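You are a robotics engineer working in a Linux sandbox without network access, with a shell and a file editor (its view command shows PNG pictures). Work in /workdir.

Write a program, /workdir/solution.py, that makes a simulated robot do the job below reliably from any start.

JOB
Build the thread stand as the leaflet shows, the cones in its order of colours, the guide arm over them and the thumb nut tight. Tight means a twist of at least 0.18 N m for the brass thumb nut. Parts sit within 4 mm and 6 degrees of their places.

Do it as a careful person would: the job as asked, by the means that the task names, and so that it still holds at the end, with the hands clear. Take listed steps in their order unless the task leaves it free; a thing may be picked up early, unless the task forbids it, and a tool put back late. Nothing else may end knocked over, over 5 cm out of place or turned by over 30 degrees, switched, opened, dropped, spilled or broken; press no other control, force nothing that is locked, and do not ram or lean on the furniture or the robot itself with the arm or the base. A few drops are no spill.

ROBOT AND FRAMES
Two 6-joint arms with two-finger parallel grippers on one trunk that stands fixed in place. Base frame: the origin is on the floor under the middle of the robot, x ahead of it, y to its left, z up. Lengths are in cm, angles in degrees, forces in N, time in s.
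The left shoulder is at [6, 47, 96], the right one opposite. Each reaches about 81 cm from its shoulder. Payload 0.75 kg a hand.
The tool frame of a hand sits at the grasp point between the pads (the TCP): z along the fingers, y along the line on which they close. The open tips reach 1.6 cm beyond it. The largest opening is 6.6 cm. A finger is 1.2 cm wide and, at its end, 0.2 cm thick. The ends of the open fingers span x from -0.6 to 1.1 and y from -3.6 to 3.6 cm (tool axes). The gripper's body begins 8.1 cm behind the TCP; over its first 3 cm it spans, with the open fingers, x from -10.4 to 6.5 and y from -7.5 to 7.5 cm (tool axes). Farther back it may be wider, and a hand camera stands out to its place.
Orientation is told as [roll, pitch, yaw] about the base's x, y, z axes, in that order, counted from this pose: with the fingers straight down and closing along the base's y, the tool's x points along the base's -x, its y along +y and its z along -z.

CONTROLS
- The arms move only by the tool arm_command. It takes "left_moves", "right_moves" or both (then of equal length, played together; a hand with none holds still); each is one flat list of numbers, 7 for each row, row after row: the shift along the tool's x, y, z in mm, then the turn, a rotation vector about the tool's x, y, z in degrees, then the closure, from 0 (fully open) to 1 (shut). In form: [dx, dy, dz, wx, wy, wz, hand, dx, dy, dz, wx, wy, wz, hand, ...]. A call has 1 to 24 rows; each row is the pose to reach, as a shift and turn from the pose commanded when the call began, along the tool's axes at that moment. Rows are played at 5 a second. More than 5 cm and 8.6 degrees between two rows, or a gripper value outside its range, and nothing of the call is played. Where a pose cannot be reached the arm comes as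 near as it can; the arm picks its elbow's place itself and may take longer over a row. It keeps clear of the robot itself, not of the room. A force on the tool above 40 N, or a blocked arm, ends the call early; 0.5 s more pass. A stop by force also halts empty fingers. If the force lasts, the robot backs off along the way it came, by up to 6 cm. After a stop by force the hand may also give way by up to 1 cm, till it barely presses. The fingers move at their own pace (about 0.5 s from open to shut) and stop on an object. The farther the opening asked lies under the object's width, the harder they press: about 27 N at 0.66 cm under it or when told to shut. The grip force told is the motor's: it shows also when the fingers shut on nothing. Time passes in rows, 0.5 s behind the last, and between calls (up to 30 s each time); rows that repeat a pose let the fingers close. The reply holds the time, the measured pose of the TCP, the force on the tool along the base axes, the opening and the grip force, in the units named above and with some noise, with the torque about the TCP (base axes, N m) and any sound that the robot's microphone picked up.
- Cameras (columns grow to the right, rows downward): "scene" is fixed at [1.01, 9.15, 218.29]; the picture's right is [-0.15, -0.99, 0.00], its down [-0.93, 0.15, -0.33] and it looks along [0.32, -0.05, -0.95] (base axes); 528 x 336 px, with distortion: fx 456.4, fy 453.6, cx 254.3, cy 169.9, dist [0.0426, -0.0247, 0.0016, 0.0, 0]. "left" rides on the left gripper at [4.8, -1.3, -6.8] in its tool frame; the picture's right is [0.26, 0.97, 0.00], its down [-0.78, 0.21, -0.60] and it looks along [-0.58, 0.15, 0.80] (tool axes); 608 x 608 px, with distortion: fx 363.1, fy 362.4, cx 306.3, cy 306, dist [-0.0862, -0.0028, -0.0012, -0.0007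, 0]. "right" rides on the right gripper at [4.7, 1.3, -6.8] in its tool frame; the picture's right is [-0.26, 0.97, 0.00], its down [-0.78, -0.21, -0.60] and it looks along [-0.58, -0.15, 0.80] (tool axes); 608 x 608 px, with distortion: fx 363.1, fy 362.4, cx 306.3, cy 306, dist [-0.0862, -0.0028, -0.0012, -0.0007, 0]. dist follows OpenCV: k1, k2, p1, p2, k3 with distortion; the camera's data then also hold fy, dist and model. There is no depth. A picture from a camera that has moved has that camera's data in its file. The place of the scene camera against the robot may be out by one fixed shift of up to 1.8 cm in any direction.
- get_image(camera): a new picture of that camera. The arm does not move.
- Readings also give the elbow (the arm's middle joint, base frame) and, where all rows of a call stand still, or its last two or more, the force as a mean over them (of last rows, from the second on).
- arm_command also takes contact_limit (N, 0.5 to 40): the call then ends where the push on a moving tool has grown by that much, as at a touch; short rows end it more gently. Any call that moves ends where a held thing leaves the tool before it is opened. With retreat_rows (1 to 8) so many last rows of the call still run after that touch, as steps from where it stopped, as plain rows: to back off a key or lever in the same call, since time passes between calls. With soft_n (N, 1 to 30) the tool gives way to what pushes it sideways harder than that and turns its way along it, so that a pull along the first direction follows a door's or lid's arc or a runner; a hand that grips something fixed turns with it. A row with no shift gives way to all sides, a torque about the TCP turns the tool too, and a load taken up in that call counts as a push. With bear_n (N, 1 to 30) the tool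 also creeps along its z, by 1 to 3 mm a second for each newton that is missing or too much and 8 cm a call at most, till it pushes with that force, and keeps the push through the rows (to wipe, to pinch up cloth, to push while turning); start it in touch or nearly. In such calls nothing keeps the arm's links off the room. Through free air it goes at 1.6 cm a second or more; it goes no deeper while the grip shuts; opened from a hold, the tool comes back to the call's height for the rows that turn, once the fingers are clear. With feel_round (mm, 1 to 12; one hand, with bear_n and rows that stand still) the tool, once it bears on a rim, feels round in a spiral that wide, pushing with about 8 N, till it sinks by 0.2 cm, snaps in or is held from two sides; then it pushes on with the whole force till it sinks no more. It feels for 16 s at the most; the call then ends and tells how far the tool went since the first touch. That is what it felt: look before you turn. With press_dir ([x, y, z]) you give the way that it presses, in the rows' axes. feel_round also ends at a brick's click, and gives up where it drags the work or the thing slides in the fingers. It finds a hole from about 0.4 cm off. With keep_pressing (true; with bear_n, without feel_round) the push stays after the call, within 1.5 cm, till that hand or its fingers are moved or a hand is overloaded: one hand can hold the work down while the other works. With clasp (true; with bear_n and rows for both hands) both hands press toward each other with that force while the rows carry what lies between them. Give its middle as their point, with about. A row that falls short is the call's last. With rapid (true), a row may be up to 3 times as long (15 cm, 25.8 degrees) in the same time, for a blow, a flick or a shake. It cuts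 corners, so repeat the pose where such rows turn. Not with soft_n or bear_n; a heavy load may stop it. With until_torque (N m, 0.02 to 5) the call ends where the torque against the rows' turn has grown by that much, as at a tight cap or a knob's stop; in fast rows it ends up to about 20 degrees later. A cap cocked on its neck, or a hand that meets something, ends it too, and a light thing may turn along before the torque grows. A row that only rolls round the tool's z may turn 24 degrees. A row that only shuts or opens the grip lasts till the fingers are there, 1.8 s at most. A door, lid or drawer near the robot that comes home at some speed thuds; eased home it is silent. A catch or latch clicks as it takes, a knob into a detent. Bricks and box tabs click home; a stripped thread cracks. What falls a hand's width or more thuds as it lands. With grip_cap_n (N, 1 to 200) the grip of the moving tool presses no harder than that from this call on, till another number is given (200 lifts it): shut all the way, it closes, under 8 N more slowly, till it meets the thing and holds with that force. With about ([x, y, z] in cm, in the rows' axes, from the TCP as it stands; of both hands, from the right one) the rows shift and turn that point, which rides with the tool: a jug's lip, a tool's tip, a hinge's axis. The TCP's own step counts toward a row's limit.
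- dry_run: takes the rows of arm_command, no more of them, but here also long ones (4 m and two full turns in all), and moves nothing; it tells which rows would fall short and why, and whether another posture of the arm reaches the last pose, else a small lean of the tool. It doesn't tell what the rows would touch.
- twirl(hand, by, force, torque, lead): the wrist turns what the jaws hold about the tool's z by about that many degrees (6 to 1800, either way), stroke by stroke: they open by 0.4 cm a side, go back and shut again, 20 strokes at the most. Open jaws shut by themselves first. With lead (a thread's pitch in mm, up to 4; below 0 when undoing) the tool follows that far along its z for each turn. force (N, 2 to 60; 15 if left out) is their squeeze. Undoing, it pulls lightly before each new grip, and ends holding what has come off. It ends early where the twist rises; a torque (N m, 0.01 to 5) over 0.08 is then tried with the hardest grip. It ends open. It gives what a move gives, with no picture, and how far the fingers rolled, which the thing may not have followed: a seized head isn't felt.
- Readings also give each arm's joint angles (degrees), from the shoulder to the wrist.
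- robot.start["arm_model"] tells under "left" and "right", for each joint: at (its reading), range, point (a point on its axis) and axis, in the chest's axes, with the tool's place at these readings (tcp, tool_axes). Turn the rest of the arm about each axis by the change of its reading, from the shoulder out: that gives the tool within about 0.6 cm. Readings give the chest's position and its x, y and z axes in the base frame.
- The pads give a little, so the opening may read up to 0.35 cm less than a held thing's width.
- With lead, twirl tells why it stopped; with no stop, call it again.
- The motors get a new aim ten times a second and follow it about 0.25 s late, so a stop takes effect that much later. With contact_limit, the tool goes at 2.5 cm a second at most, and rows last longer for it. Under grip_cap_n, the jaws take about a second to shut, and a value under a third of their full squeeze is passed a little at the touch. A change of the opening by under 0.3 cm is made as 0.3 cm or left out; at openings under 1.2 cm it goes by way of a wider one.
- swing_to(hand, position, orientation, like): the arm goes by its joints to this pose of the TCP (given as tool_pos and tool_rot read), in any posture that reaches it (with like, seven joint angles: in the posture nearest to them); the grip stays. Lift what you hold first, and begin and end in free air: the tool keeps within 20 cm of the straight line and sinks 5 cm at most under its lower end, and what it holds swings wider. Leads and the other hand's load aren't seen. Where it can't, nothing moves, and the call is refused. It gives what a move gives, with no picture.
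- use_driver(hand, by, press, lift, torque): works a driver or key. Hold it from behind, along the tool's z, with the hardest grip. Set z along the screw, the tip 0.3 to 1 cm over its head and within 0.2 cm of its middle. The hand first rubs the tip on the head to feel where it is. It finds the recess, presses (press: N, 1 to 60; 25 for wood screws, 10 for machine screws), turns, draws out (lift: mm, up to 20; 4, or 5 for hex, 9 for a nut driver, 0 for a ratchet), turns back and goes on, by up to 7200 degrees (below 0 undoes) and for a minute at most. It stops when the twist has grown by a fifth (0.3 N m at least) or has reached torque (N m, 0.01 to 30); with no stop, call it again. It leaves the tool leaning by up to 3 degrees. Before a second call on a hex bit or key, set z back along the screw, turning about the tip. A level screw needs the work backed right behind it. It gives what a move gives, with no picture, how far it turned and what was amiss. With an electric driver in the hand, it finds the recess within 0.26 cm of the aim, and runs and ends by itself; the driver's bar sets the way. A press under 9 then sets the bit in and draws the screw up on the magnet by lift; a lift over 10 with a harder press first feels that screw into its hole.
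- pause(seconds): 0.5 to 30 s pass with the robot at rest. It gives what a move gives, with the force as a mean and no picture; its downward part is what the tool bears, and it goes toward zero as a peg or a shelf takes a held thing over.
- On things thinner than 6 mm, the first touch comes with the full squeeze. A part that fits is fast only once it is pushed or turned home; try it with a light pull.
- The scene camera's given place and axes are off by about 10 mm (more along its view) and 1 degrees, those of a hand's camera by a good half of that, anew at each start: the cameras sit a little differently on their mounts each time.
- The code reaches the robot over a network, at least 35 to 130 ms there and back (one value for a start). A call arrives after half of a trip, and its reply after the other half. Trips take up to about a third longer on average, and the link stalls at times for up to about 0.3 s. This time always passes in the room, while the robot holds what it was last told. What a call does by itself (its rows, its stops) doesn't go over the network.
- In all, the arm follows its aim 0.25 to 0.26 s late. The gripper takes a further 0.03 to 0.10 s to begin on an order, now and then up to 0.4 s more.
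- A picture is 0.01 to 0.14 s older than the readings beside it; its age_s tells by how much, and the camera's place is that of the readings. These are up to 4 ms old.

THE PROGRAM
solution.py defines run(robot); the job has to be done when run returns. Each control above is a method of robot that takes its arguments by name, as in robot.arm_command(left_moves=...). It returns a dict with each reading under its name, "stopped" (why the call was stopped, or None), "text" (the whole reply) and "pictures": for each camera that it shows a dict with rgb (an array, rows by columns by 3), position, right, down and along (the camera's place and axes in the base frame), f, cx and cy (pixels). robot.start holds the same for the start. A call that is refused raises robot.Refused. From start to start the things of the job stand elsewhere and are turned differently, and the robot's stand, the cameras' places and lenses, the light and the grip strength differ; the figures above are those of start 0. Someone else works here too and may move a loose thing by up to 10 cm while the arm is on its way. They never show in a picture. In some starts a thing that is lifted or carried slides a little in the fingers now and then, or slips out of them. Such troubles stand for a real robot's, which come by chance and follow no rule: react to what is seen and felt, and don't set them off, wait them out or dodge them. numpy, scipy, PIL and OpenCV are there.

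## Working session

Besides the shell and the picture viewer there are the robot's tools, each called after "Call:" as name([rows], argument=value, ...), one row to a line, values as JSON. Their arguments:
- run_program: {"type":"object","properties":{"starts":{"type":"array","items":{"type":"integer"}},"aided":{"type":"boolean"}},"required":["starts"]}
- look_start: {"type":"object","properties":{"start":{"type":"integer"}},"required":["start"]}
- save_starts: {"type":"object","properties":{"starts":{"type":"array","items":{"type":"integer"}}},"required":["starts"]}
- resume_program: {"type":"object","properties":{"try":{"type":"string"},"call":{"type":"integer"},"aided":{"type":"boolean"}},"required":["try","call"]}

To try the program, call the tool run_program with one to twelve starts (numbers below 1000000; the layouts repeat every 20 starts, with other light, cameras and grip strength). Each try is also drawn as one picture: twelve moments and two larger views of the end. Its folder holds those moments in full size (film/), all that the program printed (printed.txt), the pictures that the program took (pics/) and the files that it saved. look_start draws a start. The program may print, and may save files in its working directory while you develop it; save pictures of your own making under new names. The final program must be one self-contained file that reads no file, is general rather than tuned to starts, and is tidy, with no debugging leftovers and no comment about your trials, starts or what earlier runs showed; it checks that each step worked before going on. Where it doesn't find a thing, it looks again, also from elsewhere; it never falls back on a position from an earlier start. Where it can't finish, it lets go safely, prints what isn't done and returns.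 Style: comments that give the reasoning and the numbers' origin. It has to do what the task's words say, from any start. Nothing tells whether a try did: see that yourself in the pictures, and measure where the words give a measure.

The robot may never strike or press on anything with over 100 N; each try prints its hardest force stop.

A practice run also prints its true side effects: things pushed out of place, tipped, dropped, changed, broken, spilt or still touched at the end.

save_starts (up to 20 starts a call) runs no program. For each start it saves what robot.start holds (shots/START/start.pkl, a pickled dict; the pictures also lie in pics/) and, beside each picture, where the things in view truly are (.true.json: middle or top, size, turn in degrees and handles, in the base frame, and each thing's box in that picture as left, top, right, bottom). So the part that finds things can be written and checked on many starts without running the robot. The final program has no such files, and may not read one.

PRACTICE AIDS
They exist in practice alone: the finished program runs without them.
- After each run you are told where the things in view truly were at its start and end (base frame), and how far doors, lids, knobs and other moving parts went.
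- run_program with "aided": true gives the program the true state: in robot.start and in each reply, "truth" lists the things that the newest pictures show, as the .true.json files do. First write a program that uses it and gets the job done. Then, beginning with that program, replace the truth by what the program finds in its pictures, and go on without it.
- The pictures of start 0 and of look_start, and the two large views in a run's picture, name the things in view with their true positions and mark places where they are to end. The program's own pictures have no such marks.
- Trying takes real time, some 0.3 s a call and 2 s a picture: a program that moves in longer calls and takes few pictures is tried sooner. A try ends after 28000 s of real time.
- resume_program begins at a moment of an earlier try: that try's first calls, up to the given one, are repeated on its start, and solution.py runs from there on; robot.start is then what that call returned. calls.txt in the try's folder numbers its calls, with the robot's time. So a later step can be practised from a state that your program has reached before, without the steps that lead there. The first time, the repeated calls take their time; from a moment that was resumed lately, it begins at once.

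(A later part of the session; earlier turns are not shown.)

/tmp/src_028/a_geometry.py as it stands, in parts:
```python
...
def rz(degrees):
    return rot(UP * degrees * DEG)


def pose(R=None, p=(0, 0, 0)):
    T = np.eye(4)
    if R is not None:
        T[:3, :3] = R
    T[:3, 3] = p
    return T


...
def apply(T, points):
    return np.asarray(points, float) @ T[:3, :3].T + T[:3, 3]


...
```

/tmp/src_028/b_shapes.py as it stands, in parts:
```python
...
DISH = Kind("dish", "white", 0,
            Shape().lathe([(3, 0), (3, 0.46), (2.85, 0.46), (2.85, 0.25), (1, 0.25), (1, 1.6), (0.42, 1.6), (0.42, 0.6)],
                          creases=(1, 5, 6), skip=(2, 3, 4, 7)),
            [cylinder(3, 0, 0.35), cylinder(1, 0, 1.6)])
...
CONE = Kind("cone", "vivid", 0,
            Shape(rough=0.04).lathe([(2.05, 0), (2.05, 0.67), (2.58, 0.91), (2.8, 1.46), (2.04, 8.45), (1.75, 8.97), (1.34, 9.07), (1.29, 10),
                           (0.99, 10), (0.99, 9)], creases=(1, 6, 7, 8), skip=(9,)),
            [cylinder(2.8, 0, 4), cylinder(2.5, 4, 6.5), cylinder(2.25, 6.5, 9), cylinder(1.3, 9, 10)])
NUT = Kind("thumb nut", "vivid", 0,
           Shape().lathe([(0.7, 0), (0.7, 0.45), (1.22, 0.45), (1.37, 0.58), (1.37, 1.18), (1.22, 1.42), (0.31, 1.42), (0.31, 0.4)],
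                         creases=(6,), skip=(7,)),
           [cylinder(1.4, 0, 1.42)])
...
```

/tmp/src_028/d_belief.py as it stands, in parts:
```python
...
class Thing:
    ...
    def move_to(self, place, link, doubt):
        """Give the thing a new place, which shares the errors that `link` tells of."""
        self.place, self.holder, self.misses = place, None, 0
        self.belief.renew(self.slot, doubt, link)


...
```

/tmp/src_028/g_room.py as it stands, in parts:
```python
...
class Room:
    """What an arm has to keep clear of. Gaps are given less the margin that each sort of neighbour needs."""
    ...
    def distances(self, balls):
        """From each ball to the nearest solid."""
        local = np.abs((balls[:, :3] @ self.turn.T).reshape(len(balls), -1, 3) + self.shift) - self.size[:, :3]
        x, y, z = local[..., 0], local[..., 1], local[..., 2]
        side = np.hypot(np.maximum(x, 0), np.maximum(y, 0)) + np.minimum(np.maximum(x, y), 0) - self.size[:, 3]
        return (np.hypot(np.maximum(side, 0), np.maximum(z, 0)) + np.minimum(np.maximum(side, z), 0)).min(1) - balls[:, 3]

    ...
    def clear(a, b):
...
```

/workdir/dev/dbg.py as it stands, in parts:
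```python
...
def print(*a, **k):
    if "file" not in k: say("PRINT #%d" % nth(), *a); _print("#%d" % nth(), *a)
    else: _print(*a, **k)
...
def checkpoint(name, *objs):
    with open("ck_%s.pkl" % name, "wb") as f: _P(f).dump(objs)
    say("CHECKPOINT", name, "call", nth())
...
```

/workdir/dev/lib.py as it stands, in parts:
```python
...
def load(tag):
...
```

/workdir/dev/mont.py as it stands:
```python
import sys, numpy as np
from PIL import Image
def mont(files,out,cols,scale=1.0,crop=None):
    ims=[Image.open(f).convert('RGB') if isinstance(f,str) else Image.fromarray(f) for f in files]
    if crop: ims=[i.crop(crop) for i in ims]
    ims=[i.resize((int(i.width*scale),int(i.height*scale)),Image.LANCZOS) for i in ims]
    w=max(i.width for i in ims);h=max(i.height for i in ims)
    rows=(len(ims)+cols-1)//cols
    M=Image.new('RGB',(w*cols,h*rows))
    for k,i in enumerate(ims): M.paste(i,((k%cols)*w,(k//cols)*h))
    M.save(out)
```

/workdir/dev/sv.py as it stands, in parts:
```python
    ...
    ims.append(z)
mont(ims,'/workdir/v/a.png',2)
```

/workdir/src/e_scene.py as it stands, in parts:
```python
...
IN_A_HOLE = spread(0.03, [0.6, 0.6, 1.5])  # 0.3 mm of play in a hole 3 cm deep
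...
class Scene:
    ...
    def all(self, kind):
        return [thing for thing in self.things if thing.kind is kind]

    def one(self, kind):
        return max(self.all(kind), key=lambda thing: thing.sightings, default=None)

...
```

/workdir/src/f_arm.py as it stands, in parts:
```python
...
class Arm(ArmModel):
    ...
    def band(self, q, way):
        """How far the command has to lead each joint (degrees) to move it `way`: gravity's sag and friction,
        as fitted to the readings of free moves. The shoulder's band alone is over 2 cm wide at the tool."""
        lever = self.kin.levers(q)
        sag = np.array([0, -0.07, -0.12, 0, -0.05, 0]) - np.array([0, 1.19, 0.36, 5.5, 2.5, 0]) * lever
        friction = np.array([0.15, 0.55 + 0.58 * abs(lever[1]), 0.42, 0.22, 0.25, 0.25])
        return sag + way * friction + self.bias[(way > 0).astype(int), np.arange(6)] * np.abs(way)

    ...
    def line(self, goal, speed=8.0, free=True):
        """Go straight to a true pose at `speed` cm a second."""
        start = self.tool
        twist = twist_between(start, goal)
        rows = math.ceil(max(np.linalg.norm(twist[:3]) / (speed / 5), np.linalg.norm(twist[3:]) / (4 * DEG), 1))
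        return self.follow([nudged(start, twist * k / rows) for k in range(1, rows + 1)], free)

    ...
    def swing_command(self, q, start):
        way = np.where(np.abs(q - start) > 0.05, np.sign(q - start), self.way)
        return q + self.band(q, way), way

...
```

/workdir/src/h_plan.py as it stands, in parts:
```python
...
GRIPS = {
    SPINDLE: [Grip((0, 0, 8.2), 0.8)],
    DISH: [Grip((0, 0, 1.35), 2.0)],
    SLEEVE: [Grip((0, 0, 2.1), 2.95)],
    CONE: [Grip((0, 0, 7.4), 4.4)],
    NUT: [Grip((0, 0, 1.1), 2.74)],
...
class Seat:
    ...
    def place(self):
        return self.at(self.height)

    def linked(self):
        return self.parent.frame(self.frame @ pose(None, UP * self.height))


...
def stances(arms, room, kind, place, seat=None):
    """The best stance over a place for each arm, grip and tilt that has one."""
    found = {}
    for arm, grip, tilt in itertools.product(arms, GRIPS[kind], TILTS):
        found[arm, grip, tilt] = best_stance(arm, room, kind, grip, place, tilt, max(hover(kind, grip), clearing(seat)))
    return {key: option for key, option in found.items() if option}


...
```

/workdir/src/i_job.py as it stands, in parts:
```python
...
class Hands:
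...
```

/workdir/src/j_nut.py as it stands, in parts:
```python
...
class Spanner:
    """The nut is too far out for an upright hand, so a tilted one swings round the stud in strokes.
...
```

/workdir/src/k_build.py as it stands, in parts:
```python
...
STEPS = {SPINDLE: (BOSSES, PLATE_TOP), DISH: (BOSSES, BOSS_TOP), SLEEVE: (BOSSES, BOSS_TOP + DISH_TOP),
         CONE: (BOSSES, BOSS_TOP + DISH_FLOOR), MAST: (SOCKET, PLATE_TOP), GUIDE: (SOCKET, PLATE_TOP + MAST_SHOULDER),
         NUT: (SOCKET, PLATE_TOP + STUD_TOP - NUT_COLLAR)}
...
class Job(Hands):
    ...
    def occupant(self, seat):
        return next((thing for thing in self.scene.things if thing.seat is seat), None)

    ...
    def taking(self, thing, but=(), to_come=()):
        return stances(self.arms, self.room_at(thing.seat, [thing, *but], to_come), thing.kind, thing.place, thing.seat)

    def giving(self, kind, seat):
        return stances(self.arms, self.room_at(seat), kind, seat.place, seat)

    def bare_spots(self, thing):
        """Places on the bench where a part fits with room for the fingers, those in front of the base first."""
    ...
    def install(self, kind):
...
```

View /workdir/runs/030_start127/film.png

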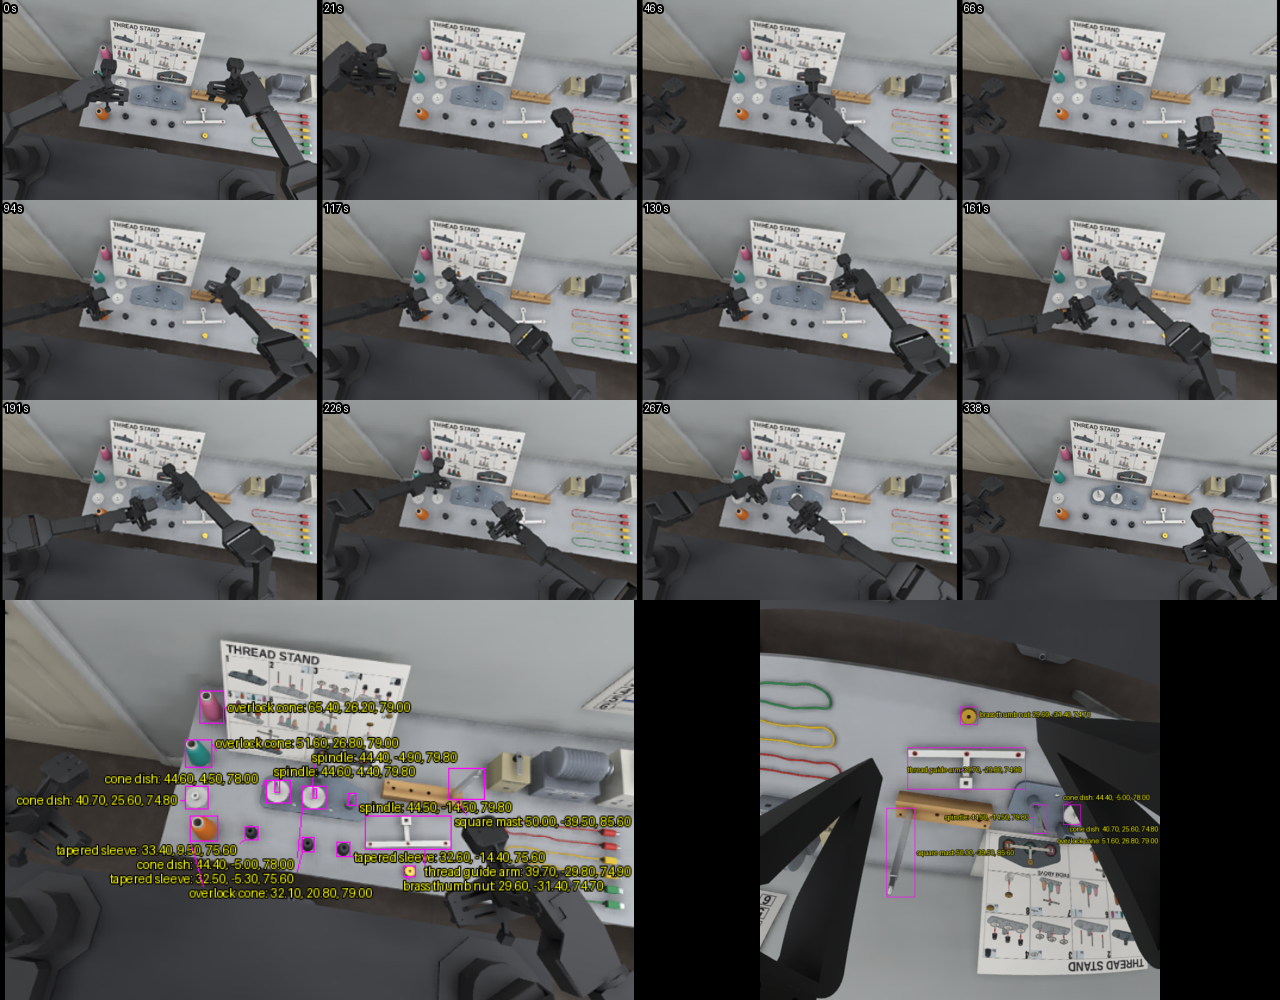

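```bash
cd /workdir/dev; cat lib.py; ls ../runs/030_start127/snap | sort -n | tail -3; cat ns.py | head -30; ls s*.py r*.py; head -20 s7.py
```

```text
import glob,pickle,os,sys,time,json
from PIL import Image
SRC=sorted(glob.glob('/workdir/src/*.py'))
for _f in SRC: exec(compile(open(_f).read(),_f,'exec'))
from mont import mont
np.set_printoptions(precision=2,suppress=True,linewidth=170)
def rundir(tag): return sorted(glob.glob(f'/workdir/runs/{tag}'+('' if 'start' in tag else '*')))[0]
def load(tag):
    d=rundir(tag); log=pickle.load(open(d+'/log.pkl','rb'))
    files=sorted(glob.glob(d+'/pics/*.png'),key=lambda f:int(os.path.basename(f).split('_')[0]))
    files=[f for f in files if not os.path.basename(f).startswith('000')]; k=0
    for c in log[0][2].get('pictures',{}): log[0][2]['pictures'][c]['file']=f'{d}/pics/000_{c}.png'
    for name,kw,r in log[1:]:
        for c,p in (r.get('pictures') or {}).items():
            if k<len(files): p['file']=files[k]
            k+=1
    return log
def withrgb(p):
    p=dict(p); p['rgb']=np.array(Image.open(p['file']).convert('RGB')); return p
def overlay(shot,scale=1,crop=None,extra=()):
    im=cv2.resize(shot.view.rgb.astype(np.uint8),None,fx=scale,fy=scale,interpolation=cv2.INTER_CUBIC)
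    for t,f in shot.fits.items():
        if not hasattr(f,'edges'): continue
        ok=t in shot.seen or t=='fingers'
        for p,s in zip(f.edges.motion(f.place)[0],f.edges.support):
            cv2.circle(im,tuple(np.round(((p+.5)*scale-.5)*8).astype(int)),6,((0,255,0) if s>.4 else (255,0,0)) if ok else (0,120,255),-1,cv2.LINE_AA,3)
    for P,c in extra:
        for p in shot.pixels(P): cv2.circle(im,tuple(np.round(((p+.5)*scale-.5)*8).astype(int)),6,c,-1,cv2.LINE_AA,3)
    im=im[::-1,::-1]
    if crop: im=im[int(crop[1]*scale):int(crop[3]*scale),int(crop[0]*scale):int(crop[2]*scale)]
    return np.ascontiguousarray(im)
NAMES={'spindle':SPINDLE,'cone dish':DISH,'tapered sleeve':SLEEVE,'overlock cone':CONE,'square mast':MAST,'brass thumb nut':NUT,'thread guide arm':GUIDE,'thread stand leaflet':LEAFLET}
def truth_places(truth):
    out=[]
    for t in truth:
        if t['name'] not in NAMES: continue
        k=NAMES[t['name']]; c=np.array(t['centre'][:2]+[t['foot_top_z'][0]-74]); R=np.eye(3)
        if k is GUIDE: R=rz(t['yaw']+90); c=c+R@[2.75,0,0]
        if k is LEAFLET: R=rz(t['yaw']+90); c=c-R@[9.65,0,0]
        out.append((k,pose(R,c)))
        if k is MAST: out+=[(BASE,pose(None,c+[-5.5,34.5,-.6])),(RACK,pose(None,c+[0,7,-.6]))]
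    return out
173.pkl
176.pkl
179.pkl
from lib import *
class _U(pickle.Unpickler):
    def persistent_load(self,p): return None if p[0]=='robot' else GRIPS[globals()[p[1]]][p[2]] if p[0]=='grip' else globals()[p[1]]
job,=_U(open('/workdir/runs/028_start118/ck_tighten.pkl','rb')).load()
sc=job.scene; base=sc.one(BASE); nut=sc.one(NUT)
P0=[t.place.copy() for t in sc.things]; b0=base.place[:3,3].copy()
G=Grip((0,0,1.35),2.74)
def sweep2(arm, room, grip, place, tilt, lim):
    middle = bearing(place[:3, 3] - arm.kin.shoulder)
    def within_reach(heading):
        joints = [arm.joints_for(raised(grip.tool(place, heading, tilt), height)) for height in (0, 1)]
        return all(allowed(arm, q) and q[2] > lim and abs(q[4]) > 14 and room.gap(arm, q, grip.width + SLACK) > 1 for q in joints)
    sides = [list(itertools.takewhile(within_reach, middle + way * np.arange(0, 70, 3.5))) for way in (1, -1)]
    return np.array(sides[0][:0:-1] + sides[1])
for x0,y0 in ((50,0),(50,-5),(50,5),(55,0),(55,-5),(55,5),(55,-10),(60,0)):
    for t,p in zip(sc.things,P0): t.place=pose(None,[x0-5.5-b0[0],y0-b0[1],0])@p
    room=job.room_at(nut.seat)
    for lim in (24,32):
        print(x0,y0,lim,[(a.side[0],t,round(np.ptp(h))) for a in job.arms for t in TILTS for h in [sweep2(a,room,G,nut.seat.at(Spanner.HOME),t,lim)] if len(h)])
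r1.py
r2.py
rerun.py
s1.py
s2.py
s3.py
s4.py
s5.py
s6.py
s7.py
shape.py
smoke.py
sv.py
from lib import *
for tag in sys.argv[1:]:
    log=load(tag); start=log[0][2]; B=Belief(); arms={s:ArmModel(B,start,s) for s in('left','right')}
    def gap(ql,qr):
        a,b=arm_balls(arms['left'],ql,5),arm_balls(arms['right'],qr,5); d=np.linalg.norm(a[:,None,:3]-b[:,:3],axis=2)-a[:,3:]-b[:,3]
        i,j=np.unravel_index(d.argmin(),d.shape); return d.min(),i-len(a),j-len(b)
    n=0;ok=[]
    for name,kw,r in log[1:]:
        n+='refused' not in r
        if name=='swing_to':
            s=kw['hand']; o='left' if s=='right' else 'right'; q0=arms[s].q; q1=np.delete(kw['like'],2)
            g=min((gap(*([q0+u*(q1-q0),arms[o].q][::1 if s=='left' else -1])) for u in np.linspace(0,1,9)))
            if 'refused' in r: print(tag,n,s,'refused gap %.1f balls %d %d'%g,q0.round(),q1.round(),r['refused'][:30])
            else: ok.append((round(g[0],1),int(g[1]),int(g[2])))
        if 'left_width' in r:
            for a in arms.values(): a.take_readings(r)
    print(tag,'accepted',[tuple(map(float,o)) for o in sorted(ok)[:6]])
```

```bash
cd /workdir/dev; export OMP_NUM_THREADS=1 OPENBLAS_NUM_THREADS=1; cat >> lib.py <<'E'
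class _U(pickle.Unpickler):
    def persistent_load(self,p): return None if p[0]=='robot' else GRIPS[globals()[p[1]]][p[2]] if p[0]=='grip' else globals()[p[1]]
def unpickle(path): return _U(open('/workdir/runs/'+path,'rb')).load()
def brief(st): return ' '.join('%s%d/h%.0f:%.1f'%(k[0].side[0],k[2],o.heading,o.cost) for k,o in st.items())
E
cat > /tmp/a.py <<'E'
from lib import *
job,arm,watcher,a,k,seat,n=unpickle('030_start127/snap/179.pkl')
t=arm.load; arm.load=None; t.move_to(*seat.linked(),IN_A_HOLE); t.seat=seat
sc=job.scene
d=[t for t in sc.all(DISH) if not t.seat][0]; s=[s for s in job.seats[DISH] if not job.occupant(s)][0]
tk=job.taking(d); gv=job.giving(DISH,s)
print('take',brief(tk)); print('give',brief(gv))
for o in sc.all(CONE): print(o.place[:3,3], 'without:',brief(job.taking(d,[o])),'| own',brief(job.taking(o)))
print([sp.place[:3,3] for sp in job.bare_spots(d)])
print([sp.place[:3,3] for sp in job.bare_spots(sc.all(CONE)[0])])
img=np.repeat(sc.bare[::-1,::-1,None],3,2).astype(np.uint8)*255
cv2.imwrite('/workdir/v/a.png',cv2.resize(img,None,fx=3,fy=3,interpolation=0))
E
PYTHONPATH=. python /tmp/a.py
```

```text
Traceback (most recent call last):
  File "/tmp/a.py", line 1, in <module>
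    from lib import *
  File "/workdir/dev/lib.py", line 4, in <module>
    for _f in SRC: exec(compile(open(_f).read(),_f,'exec'))
                   ~~~~^^^^^^^^^^^^^^^^^^^^^^^^^^^^^^^^^^^^
  File "/workdir/src/a_geometry.py", line 4, in <module>
    import cv2
ModuleNotFoundError: No module named 'cv2'
```

```bash
cd /workdir/dev; cat > py <<'E'
#!/bin/bash
cd /workdir/dev; OMP_NUM_THREADS=1 OPENBLAS_NUM_THREADS=1 PYTHONPATH=/workdir/dev:$PYTHONPATH python "$@"
E
chmod +x py; ./py /tmp/a.py
```

```text
take l0/h-31:0.0 l10/h-69:0.3 l20/h-69:0.7 l28/h-94:1.1 l36/h-56:1.1 l43/h-56:1.2 l50/h-56:1.5
give l56/h-33:3.2 l64/h-33:3.8 l72/h-45:6.9 r0/h40:0.6 r10/h40:0.8 r20/h40:1.1 r28/h40:1.6 r36/h-22:2.3 r43/h65:2.6 r50/h65:2.7 r56/h28:2.8 r64/h40:2.9 r72/h65:4.5
[32.33 21.03  0.  ] without: l0/h-31:0.0 l10/h-31:0.1 l20/h6:0.6 l28/h56:1.0 l36/h-56:1.1 l43/h-31:0.9 l50/h-31:1.3 | own l0/h-45:0.0 l10/h-45:0.1 l20/h-45:0.2 l28/h-7:0.9 l36/h55:1.3 l43/h-70:1.3 l50/h-57:1.4 l56/h-45:1.6 l64/h-45:2.1 l72/h-45:2.6 r43/h69:1.1 r50/h69:1.2 r56/h94:2.1 r64/h94:2.7 r72/h56:3.1
[65.5  26.55 -0.  ] without: l0/h-31:0.0 l10/h-69:0.3 l20/h-69:0.7 l28/h-94:1.1 l36/h-56:1.1 l43/h-56:1.2 l50/h-56:1.5 | own l20/h-31:1.5 l28/h-31:0.5 l36/h-31:0.9 l43/h-44:1.4 l50/h-81:1.9 l56/h-81:2.2 l64/h-56:2.6 l72/h-56:3.0
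[51.65 27.11 -0.  ] without: l0/h-31:0.0 l10/h-69:0.3 l20/h-69:0.7 l28/h-119:1.1 l36/h-56:1.1 l43/h-56:1.2 l50/h-56:1.5 | own l0/h-24:0.0 l10/h-24:0.1 l20/h-24:0.2 l28/h-24:0.5 l36/h1:1.2 l43/h76:1.5 l50/h-49:1.7 l56/h-36:1.7 l64/h-24:2.0 l72/h-24:2.6
[array([39.6, 15.6,  0. ]), array([46.8, 15.6,  0. ]), array([43.2, 20.4,  0. ]), array([39.6, 26.4,  0. ]), array([ 31.2, -38.4,   0. ]), array([ 58.8, -28.8,   0. ]), array([ 31.2, -44.4,   0. ]), array([ 58.8, -34.8,   0. ])]
[array([31.2,  2.4,  0. ]), array([38.4, 15.6,  0. ]), array([45.6, 15.6,  0. ]), array([31.2, 28.8,  0. ]), array([ 31.2, -38.4,   0. ]), array([ 58.8, -27.6,   0. ]), array([ 31.2, -44.4,   0. ]), array([ 58.8, -33.6,   0. ])]
```

```bash
cd /workdir/dev; for f in ep pv smoke lay2 s5 s6; do echo "--- $f $(wc -l < $f.py)"; head -12 $f.py | cut -c1-220; done
```

```text
--- ep 60
"""Open-loop replay of the check_load calls of each carry, against the truth. usage: ep.py run [kinds] [-v] [first-call ...]"""
from lib import *
class _U(pickle.Unpickler):
    def persistent_load(self,p): return None if p[0]=='robot' else GRIPS[globals()[p[1]]][p[2]] if p[0]=='grip' else globals()[p[1]]
CENTRE={SPINDLE:(0,0,4.75),MAST:(0,0,10.98),DISH:(0,0,.8),SLEEVE:(0,0,1.6),CONE:(0,0,5),NUT:(0,0,.71),GUIDE:(-2.75,0,.9)}
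TN={v:k for k,v in NAMES.items()}
class Run:
    def __init__(s,tag):
        s.dir=rundir(tag); s.log=[l for l in load(tag) if 'refused' not in l[2]]
        s.snaps=sorted(int(os.path.basename(f)[:-4]) for f in glob.glob(s.dir+'/snap/*.pkl'))
        m=[t for t in s.log[0][2]['truth'] if 'mast' in t['name']][0]['centre']; s.origin=np.array([m[0]-5.5,m[1]+34.5,74])
    def snap(s,n): return _U(open(f'{s.dir}/snap/{n}.pkl','rb')).load()
--- pv 19
import sys, numpy as np, glob, os
from PIL import Image, ImageDraw
from mont import mont
# usage: pv.py run cols scale name[r][:crop] ...   (r = turn upright first; g = brighten)
if os.path.exists('/workdir/v/a.png'): os.remove('/workdir/v/a.png')
run=sorted(glob.glob(f'/workdir/runs/{sys.argv[1]}*'))[0]; cols=int(sys.argv[2]); sc=float(sys.argv[3]); ims=[]
for n in sys.argv[4:]:
    crop=None
    if ':' in n: n,c=n.split(':'); crop=[int(x) for x in c.split(',')]
    r='r' in n; g='g' in n; n=n.rstrip('rg')
    f=sorted(glob.glob(f'{run}/pics/{int(n):03d}_*.png'))[0]
    im=Image.open(f).convert('RGB')
--- smoke 8
from s6 import *
for tag in sys.argv[1:]:
    t=time.time(); log=load(tag)
    for sc,shot in replay(tag,32): pass
    tp=truth_places(log[0][2]['truth']); B=[p for k,p in tp if k is BASE][0]; G=B@inv(sc.one(BASE).place); out=[]
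    for th in sc.things:
        e=min(np.linalg.norm((G@th.place)[:3,3]-p[:3,3]) for k,p in tp if k is th.kind); out.append('%s%d/%d:%.2f'%(th.kind.name[:2],th.sightings,th.misses,e))
    print(tag,'%.0fs'%(time.time()-t),sc.leaflet_hues is not None,' '.join(out),flush=True)
--- lay2 6
import pickle,glob,re
L=pickle.load(open('lay.pkl','rb'))
for i in L:
    for d in glob.glob(f'/workdir/runs/006_start{i+20}'):
        L[i]=pickle.load(open(d+'/log.pkl','rb'))[0][2]['truth']
pickle.dump(L,open('lay.pkl','wb'))
--- s5 25
from lib import *
L=pickle.load(open('lay.pkl','rb'))
class J: pass
def world(i):
    job=J(); job.belief=Belief(); job.robot=J(); job.robot.start=pickle.load(open(f'../shots/{i}/start.pkl','rb'))
    arms=[Arm(job,s) for s in('left','right')]; sc=Scene(job.belief,arms)
    for k,T in truth_places(L[i]): sc.add(k,T,FINE)
    return arms,sc
def fmt(c): return '--' if c[1] is None else '%s%d(%d>%d)%.1f'%(c[1].arm.side[0],c[1].tilt,wrapped(c[1].heading),wrapped(c[2].heading),c[0])
if __name__=='__main__':
  for i in map(int,sys.argv[1:]):
    t0=time.time(); arms,sc=world(i); base=sc.one(BASE); out=[]
--- s6 20
from lib import *
def replay(tag,upto=None):
    log=load(tag); start=log[0][2]; B=Belief(); arms={s:ArmModel(B,start,s) for s in('left','right')}; sc=Scene(B,list(arms.values())); shots=[]
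    for name,kw,r in log[1:upto]:
        if 'left_width' in r:
            for a in arms.values(): a.take_readings(r)
        for c,p in (r.get('pictures') or {}).items():
            if c=='scene': continue
            shot=sc.develop(arms[c],withrgb(p)); sc.take_in(shot); shots.append(shot); yield sc,shot
if __name__=='__main__':
    ims=[]
    for tag in sys.argv[1:]:
```

```bash
cd /workdir; cat src/d_belief.py | sed -n 48,187p
```

```text
    """A relation for Belief.absorb: a frame's pose, told as if the reference stayed where it is now."""
    was = reference()[0]

    def relation():
        (place, slope), (now, reference_slope) = frame(), reference()
        return was @ inv(now) @ place, slope - carried(reference_slope, place[:3, 3] - now[:3, 3])

    return relation


class Thing:
    """Something on the bench or in a hand; `place` is then its pose in that hand's frame."""

    def __init__(self, belief, kind, place, doubt, link=None):
        self.belief, self.kind, self.place = belief, kind, place
        self.holder, self.seat, self.hue = None, None, np.zeros(3)
        self.sightings, self.misses = 0, 0
        belief.enrol(self, 6)
        belief.renew(self.slot, doubt, None if link is None else np.pad(link, ((0, 0), (0, 6))))

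    def nudge(self, twist):
        self.place = nudged(self.place, twist)

    @property
    def world(self):
        return self.holder.tool @ self.place if self.holder else self.place

    def frame(self, offset=np.eye(4)):
        """The pose of a frame fixed to the thing, and how the filter's state moves it."""
        if self.holder:
            tool, slope = self.holder.frame()
            slope = carried(slope, tool[:3, :3] @ self.place[:3, 3])
        else:
            tool, slope = np.eye(4), self.belief.blank()
        slope[:, self.slot] = both_ways(tool[:3, :3])
        world = tool @ self.place
        return world @ offset, carried(slope, world[:3, :3] @ offset[:3, 3])

    def loosen(self, doubt):
        self.belief.cov[self.slot, self.slot] += doubt

    def move_to(self, place, link, doubt):
        """Give the thing a new place, which shares the errors that `link` tells of."""
        self.place, self.holder, self.misses = place, None, 0
        self.belief.renew(self.slot, doubt, link)


class ArmModel:
    """Where a hand and its camera truly are, given what the motors read.

    The errors are joint zeros (degrees), the shift and lean of the arm's mount, a remainder that changes
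    as the arm moves on, and the camera's seat. Their sizes follow the robot's data sheet."""
    ZEROS, MOUNT, REST, SEAT = slice(0, 6), slice(6, 12), slice(12, 18), slice(18, 24)
    REMAINDER = spread(0.05, 0.1)

    def __init__(self, belief, start, side):
        self.belief, self.side, self.kin = belief, side, Kinematics(start, side)
        self.errors, self.seatings = np.zeros(24), 0
        self.errors[8] = -BENCH_HEIGHT
        belief.enrol(self, 24)
        cov = np.zeros((24, 24))
        cov[self.ZEROS, self.ZEROS] = np.diag(np.array([0.9, 0.9, 0.9, 2.7, 2.7, 2.7]) ** 2)
        cov[self.MOUNT, self.MOUNT] = spread(0.4, [0.35, 0.35, 0])
        cov[self.REST, self.REST] = self.REMAINDER
        cov[self.SEAT, self.SEAT] = spread([0.35, 0.35, 0.85], 0.35)
        belief.renew(self.slot, cov)
        self.q = np.array(start[side + "_joint angles"])[Kinematics.JOINTS]
        self.take_readings(start)
        self.pairs = [(self.reading, camera_pose(start["pictures"][side]))]  # each picture's place, with the reading before it
        self.seat = inv(self.reading) @ self.pairs[0][1]

    def nudge(self, step):
        self.errors += step

    def take_readings(self, reply):
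        self.width = reply[self.side + "_width"]
        self.reading = pose(from_rpy(reply[self.side + "_tool_rot"]), reply[self.side + "_tool_pos"])
        self.read_at(self.reading, np.array(reply[self.side + "_joint angles"])[Kinematics.JOINTS])

    def read_picture(self, picture):
        """The joints creep after a move, so the reading is renewed from the camera's place in a picture. That place
        is the tool's reading moved by one offset in the tool's frame and a small one in the base frame."""
        self.pairs.append((self.reading, camera_pose(picture)))
        slopes = np.vstack([np.c_[tool[:3, :3], np.eye(3)] for tool, _ in self.pairs] + [0.1 * np.eye(6)[3:]])
        gaps = np.concatenate([(camera - tool)[:3, 3] for tool, camera in self.pairs] + [np.zeros(3)])
        on_tool, on_base = np.split(np.linalg.lstsq(slopes, gaps, rcond=None)[0], 2)
        self.read_at(pose(None, -on_base) @ camera_pose(picture) @ inv(pose(self.seat[:3, :3], on_tool)), self.q)

    def read_at(self, reading, q):
        q = self.kin.refined(q, reading)
        # What the model leaves unexplained stays much the same nearby, and is new some 25 degrees on.
        kept = math.exp(-np.linalg.norm(q - self.q) / 25)
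        rest = np.arange(self.slot.start, self.slot.stop)[self.REST]
        link = self.belief.blank()
        link[:, rest] = kept * np.eye(6)
        self.belief.renew(slice(rest[0], rest[-1] + 1), (1 - kept ** 2) * self.REMAINDER, link)
        self.errors[self.REST] *= kept
        zeros = np.arange(self.slot.start, self.slot.stop)[self.ZEROS]
        self.belief.cov[zeros, zeros] += (1 - kept) * 0.03 ** 2
        self.q = q

    def mount(self):
        about = pose(None, self.kin.shoulder)
        return nudged(about, self.errors[self.MOUNT]) @ inv(about)

    def true_pose(self, q):
        return nudged(self.mount() @ self.kin.forward(q + self.errors[self.ZEROS]), self.errors[self.REST])

    def joints_for(self, T, like=None):
        """The readings at which the tool is truly at T, or None if that is out of reach."""
        q = self.kin.inverse(inv(self.mount()) @ nudged(T, -self.errors[self.REST]))
        if q is None:
            return None
        return (q if like is None else self.kin.nearest(q, like)) - self.errors[self.ZEROS]

    @property
    def tool(self):
        return self.true_pose(self.q)

    def frame(self):
        tool, slope = self.tool, self.belief.blank()
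        slope[:, self.slot][:, self.ZEROS] = self.kin.jacobian(self.q + self.errors[self.ZEROS])
        slope[:, self.slot][:, self.MOUNT] = carried(np.eye(6), tool[:3, 3] - apply(self.mount(), self.kin.shoulder))
        slope[:, self.slot][:, self.REST] = np.eye(6)
        return tool, slope

    def camera_seat(self):
        return self.seat @ nudged(np.eye(4), self.errors[self.SEAT])

    def camera_frame(self):
        tool, slope = self.frame()
        camera = tool @ self.camera_seat()
        slope = carried(slope, camera[:3, 3] - tool[:3, 3])
        slope[:, self.slot][:, self.SEAT] = both_ways(camera[:3, :3])
        return camera, slope

    def fingers(self, tool):
        return [(shape, tool @ pose(None, [0, side * self.width / 2, 0])) for shape, side in zip(FINGERS, (1, -1))]
```

```bash
cd /workdir/dev; cat > sim.py <<'E'
"""Planner-only simulation from a post-survey checkpoint. usage: sim.py seed0 seed1 [layouts]; seed 0 = no perturbation"""
from lib import *
CK={int(d.split('start')[1])%20:os.path.basename(d)+'/ck_spindle.pkl' for d in sorted(glob.glob('/workdir/runs/028_*')+glob.glob('/workdir/runs/030_*'))}
OUT=[]; G={}
def print(*a): OUT.append(' '.join(map(str,a)))
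def _play(s,commands):
    s.command=commands[-1]; q=s.q
    for _ in range(3): q=s.command-s.band(q,s.way)
    s.q=q; s.width=s.grip.width-0.1 if s.closure>0.99 else s.opening
def _swing(s,q,splits=3): s.command,s.way=s.swing_command(q,s.q); s.q=q; s.synced=True
Arm.play,Arm.swing,Arm.learn=_play,_swing,lambda *a:None
Arm.settle=lambda s,goal,*a,**k: s.line(goal)
class FS: pass
def _look(job,*arms):
    f=FS(); f.seen=set(job.scene.things)
    for t in job.scene.things:
        t.sightings+=1
        if t in G.get('moved',{}): t.place=G['moved'].pop(t)
        t.misses=0
    return [f]
Hands.look=_look; Hands.check_load=lambda *a,**k:None; Hands.blind_side=lambda *a: np.array([.01,0,0])
def disturb(job,thing):
    rng=G['rng']
    for _ in range(200):
        p=pose(None,rz(rng.uniform(0,360))[:,0]*rng.uniform(3,10))@thing.place@pose(rz(rng.uniform(-20,20)))
        pts=apply(p,thing.kind.shape.points[::3])
        if pts[:,0].min()>24.5 and pts[:,1].max()<36 and pts[:,1].min()>-42 and Room(job.scene,[thing]).distances(np.c_[pts,np.zeros(len(pts))]).min()>1.0:
            G['moved']={thing:p}; print('MOVED',thing.kind.name,thing.place[:2,3].round(),p[:2,3].round()); return
_take=Hands.take
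def take(job,thing,st):
    if not thing.seat:
        G['n']-=1
        if G['n']==0: disturb(job,thing)
    G['takes']+=1; G['worst']=max(G['worst'],st.cost); _take(job,thing,st)
Hands.take=take
_put=Hands.put
def put(job,seat,st):
    G['worst']=max(G['worst'],st.cost)
    if not seat.parent: print('relay',st.arm.load.kind.name,seat.place[:2,3].round())
    if not job.watcher and seat.parent: print('unwatched',st.arm.load.kind.name)
    return _put(job,seat,st)
Hands.put=put
def sim(layout,seed):
    job,=unpickle(CK[layout]); OUT.clear(); t0=time.process_time()
    G.update(rng=np.random.default_rng(100*seed+layout),takes=0,worst=0,moved={}); G['n']=G['rng'].integers(1,12) if seed else -1
    if seed:
        for a in job.arms: a.errors[a.ZEROS]+=G['rng'].normal(0,[.7,.7,.7,2,2,2])
    ok='ok  '
    try:
        for kind in STEPS: job.install(kind)
        Spanner(job,job.scene.one(NUT))
    except Trouble as t: ok='FAIL'; print(t)
    msgs=[m for i,m in enumerate(OUT) if m not in OUT[:i]]
    sys.stdout.write('%s L%d s%d takes %d worst %.1f cpu %.0f | %s\n'%(ok,layout,seed,G['takes'],G['worst'],time.process_time()-t0,'; '.join(msgs))); sys.stdout.flush()
    return job
if __name__=='__main__':
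    for seed in range(int(sys.argv[1]),int(sys.argv[2])):
        for layout in list(map(int,sys.argv[3:])) or range(20): sim(layout,seed)
E
timeout 500 ./py sim.py 0 1 7 0
```

```text
neither hand can get the dish to its seat
neither hand can get the dish to its seat
neither hand can get the dish to its seat
neither hand can get the dish to its seat
neither hand can get the dish to its seat
neither hand can get the dish to its seat
neither hand can get the dish to its seat
neither hand can get the dish to its seat
neither hand can get the dish to its seat
FAIL L7 s0 takes 5 worst 1.2 cpu 69 | too many tries have failed
neither hand can get the dish to its seat
neither hand can get the dish to its seat
neither hand can get the dish to its seat
neither hand can get the dish to its seat
neither hand can get the dish to its seat
neither hand can get the dish to its seat
neither hand can get the dish to its seat
neither hand can get the dish to its seat
neither hand can get the dish to its seat
FAIL L0 s0 takes 5 worst 2.0 cpu 61 | too many tries have failed
```

```bash
cd /workdir/dev; sed -i 's/^def print(\*a): OUT.append(.*/import lib\ndef print(*a): OUT.append(" ".join(map(str,a)))\nlib.print=print/' sim.py; cat > /tmp/a.py <<'E'
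import sim
from lib import *
import builtins; print=builtins.print
sim.lib.SPARE_TRIES=0
job=sim.sim(0,0)
sc=job.scene
d=[t for t in sc.all(DISH) if not t.seat][0]; s=[s for s in job.seats[DISH] if not job.occupant(s)][0]
print([(t.kind.name[:4],t.place[:2,3].round()) for t in sc.things])
tk=job.taking(d); gv=job.giving(DISH,s)
print(d.place[:3,3],s.place[:3,3]); print('take',brief(tk)); print('give',brief(gv))
for sp in job.bare_spots(d): print(sp.place[:3,3], brief(stances(job.arms,Room(sc,[d]),DISH,sp.place)))
img=np.repeat(sc.bare[::-1,::-1,None],3,2).astype(np.uint8)*255
cv2.imwrite('/workdir/v/a.png',cv2.resize(img,None,fx=3,fy=3,interpolation=0))
E
./py /tmp/a.py; grep -E "^(TAKE|PUT|RELAY)" ../runs/028_start100/dbg.txt | cut -c1-130 | sed -n 7,14p
```

```text
FAIL L0 s0 takes 5 worst 2.0 cpu 22 | neither hand can get the dish to its seat; too many tries have failed
[('base', array([55., -1.])), ('leaf', array([65.,  3.])), ('dish', array([55., -1.])), ('dish', array([52., 22.])), ('dish', array([55.,  9.])), ('slee', array([46.,  0.])), ('slee', array([40., 10.])), ('cone', array([46., 31.])), ('cone', array([54., 30.])), ('thum', array([ 46., -10.])), ('rack', array([ 60., -28.])), ('cone', array([70., 30.])), ('slee', array([ 39., -10.])), ('guid', array([ 48., -24.])), ('spin', array([ 55., -10.])), ('spin', array([55., -1.])), ('spin', array([55.,  9.])), ('mast', array([ 60., -35.]))]
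[52.45 21.53  0.  ] [ 54.58 -10.04   3.2 ]
take l0/h34:0.3 l10/h21:0.3 l20/h21:0.6 l28/h21:0.9 l36/h46:1.3 l43/h46:1.6 l50/h46:2.0
give r10/h37:1.0 r20/h37:1.1 r28/h37:1.4 r36/h37:1.9 r43/h12:2.6 r50/h-25:3.0 r56/h62:3.1 r64/h37:3.1 r72/h37:4.3
[ 43.2 -16.8   0. ] r0/h39:0.0 r10/h39:0.1 r20/h39:0.2 r28/h2:0.9 r36/h139:1.3 r43/h14:1.3 r50/h39:1.3
[44.4 16.8  0. ] l0/h-38:0.0 l10/h-38:0.1 l20/h-38:0.2 l28/h-63:0.8 l36/h-126:1.3 l43/h-13:1.3 l50/h-38:1.3
[49.2 20.4  0. ] l0/h-32:0.0 l10/h-32:0.1 l20/h6:0.6 l28/h6:0.9 l36/h56:1.3 l43/h18:1.7 l50/h-7:1.7
[39.6 25.2  0. ] l0/h-8:0.1 l10/h-20:0.2 l20/h5:0.7 l28/h55:1.1 l36/h-8:1.1 l43/h-33:0.9 l50/h-33:1.3
[56.4 20.4  0. ] l0/h-28:0.0 l10/h22:0.3 l20/h22:0.6 l28/h10:0.8 l36/h10:1.2 l43/h22:1.6 l50/h22:2.1
[ 38.4 -33.6   0. ] r0/h22:0.0 r10/h22:0.1 r20/h-28:0.8 r28/h-78:1.1 r36/h47:0.9 r43/h22:0.9 r50/h22:1.3
[ 68.4 -24.    0. ] r28/h20:0.5
[ 42.  -38.4   0. ] r0/h13:0.0 r10/h13:0.1 r20/h-24:0.7 r28/h-87:1.1 r36/h38:1.0 r43/h13:0.9 r50/h13:1.3
TAKE #153 dish2 [61.15 19.96 -0.  ] left tilt 28 heading 24 grip [0.   0.   1.35] cost 0.8 cpu 76
PUT #161 [54.65 -0.35  3.2 ] heading -44 cost 1.8 watcher True
TAKE #191 dish4 [42.21 20.33  0.  ] left tilt 10 heading -36 grip [0.   0.   1.35] cost 0.1 cpu 93
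PUT #199 [54.69  9.12  3.21] heading -38 cost 1.4 watcher True
RELAY dish3 [52.43 21.63  0.  ] 1.5 [38.4 -2.4  0. ]
TAKE #219 dish3 [52.43 21.63  0.  ] left tilt 10 heading 21 grip [0.   0.   1.35] cost 0.3 cpu 110
PUT #228 [38.4 -2.4  0. ] heading -57 cost 0.1 watcher False
TAKE #243 dish3 [38.51 -2.62  0.2 ] right tilt 10 heading 54 grip [0.   0.   1.35] cost 0.1 cpu 120
```

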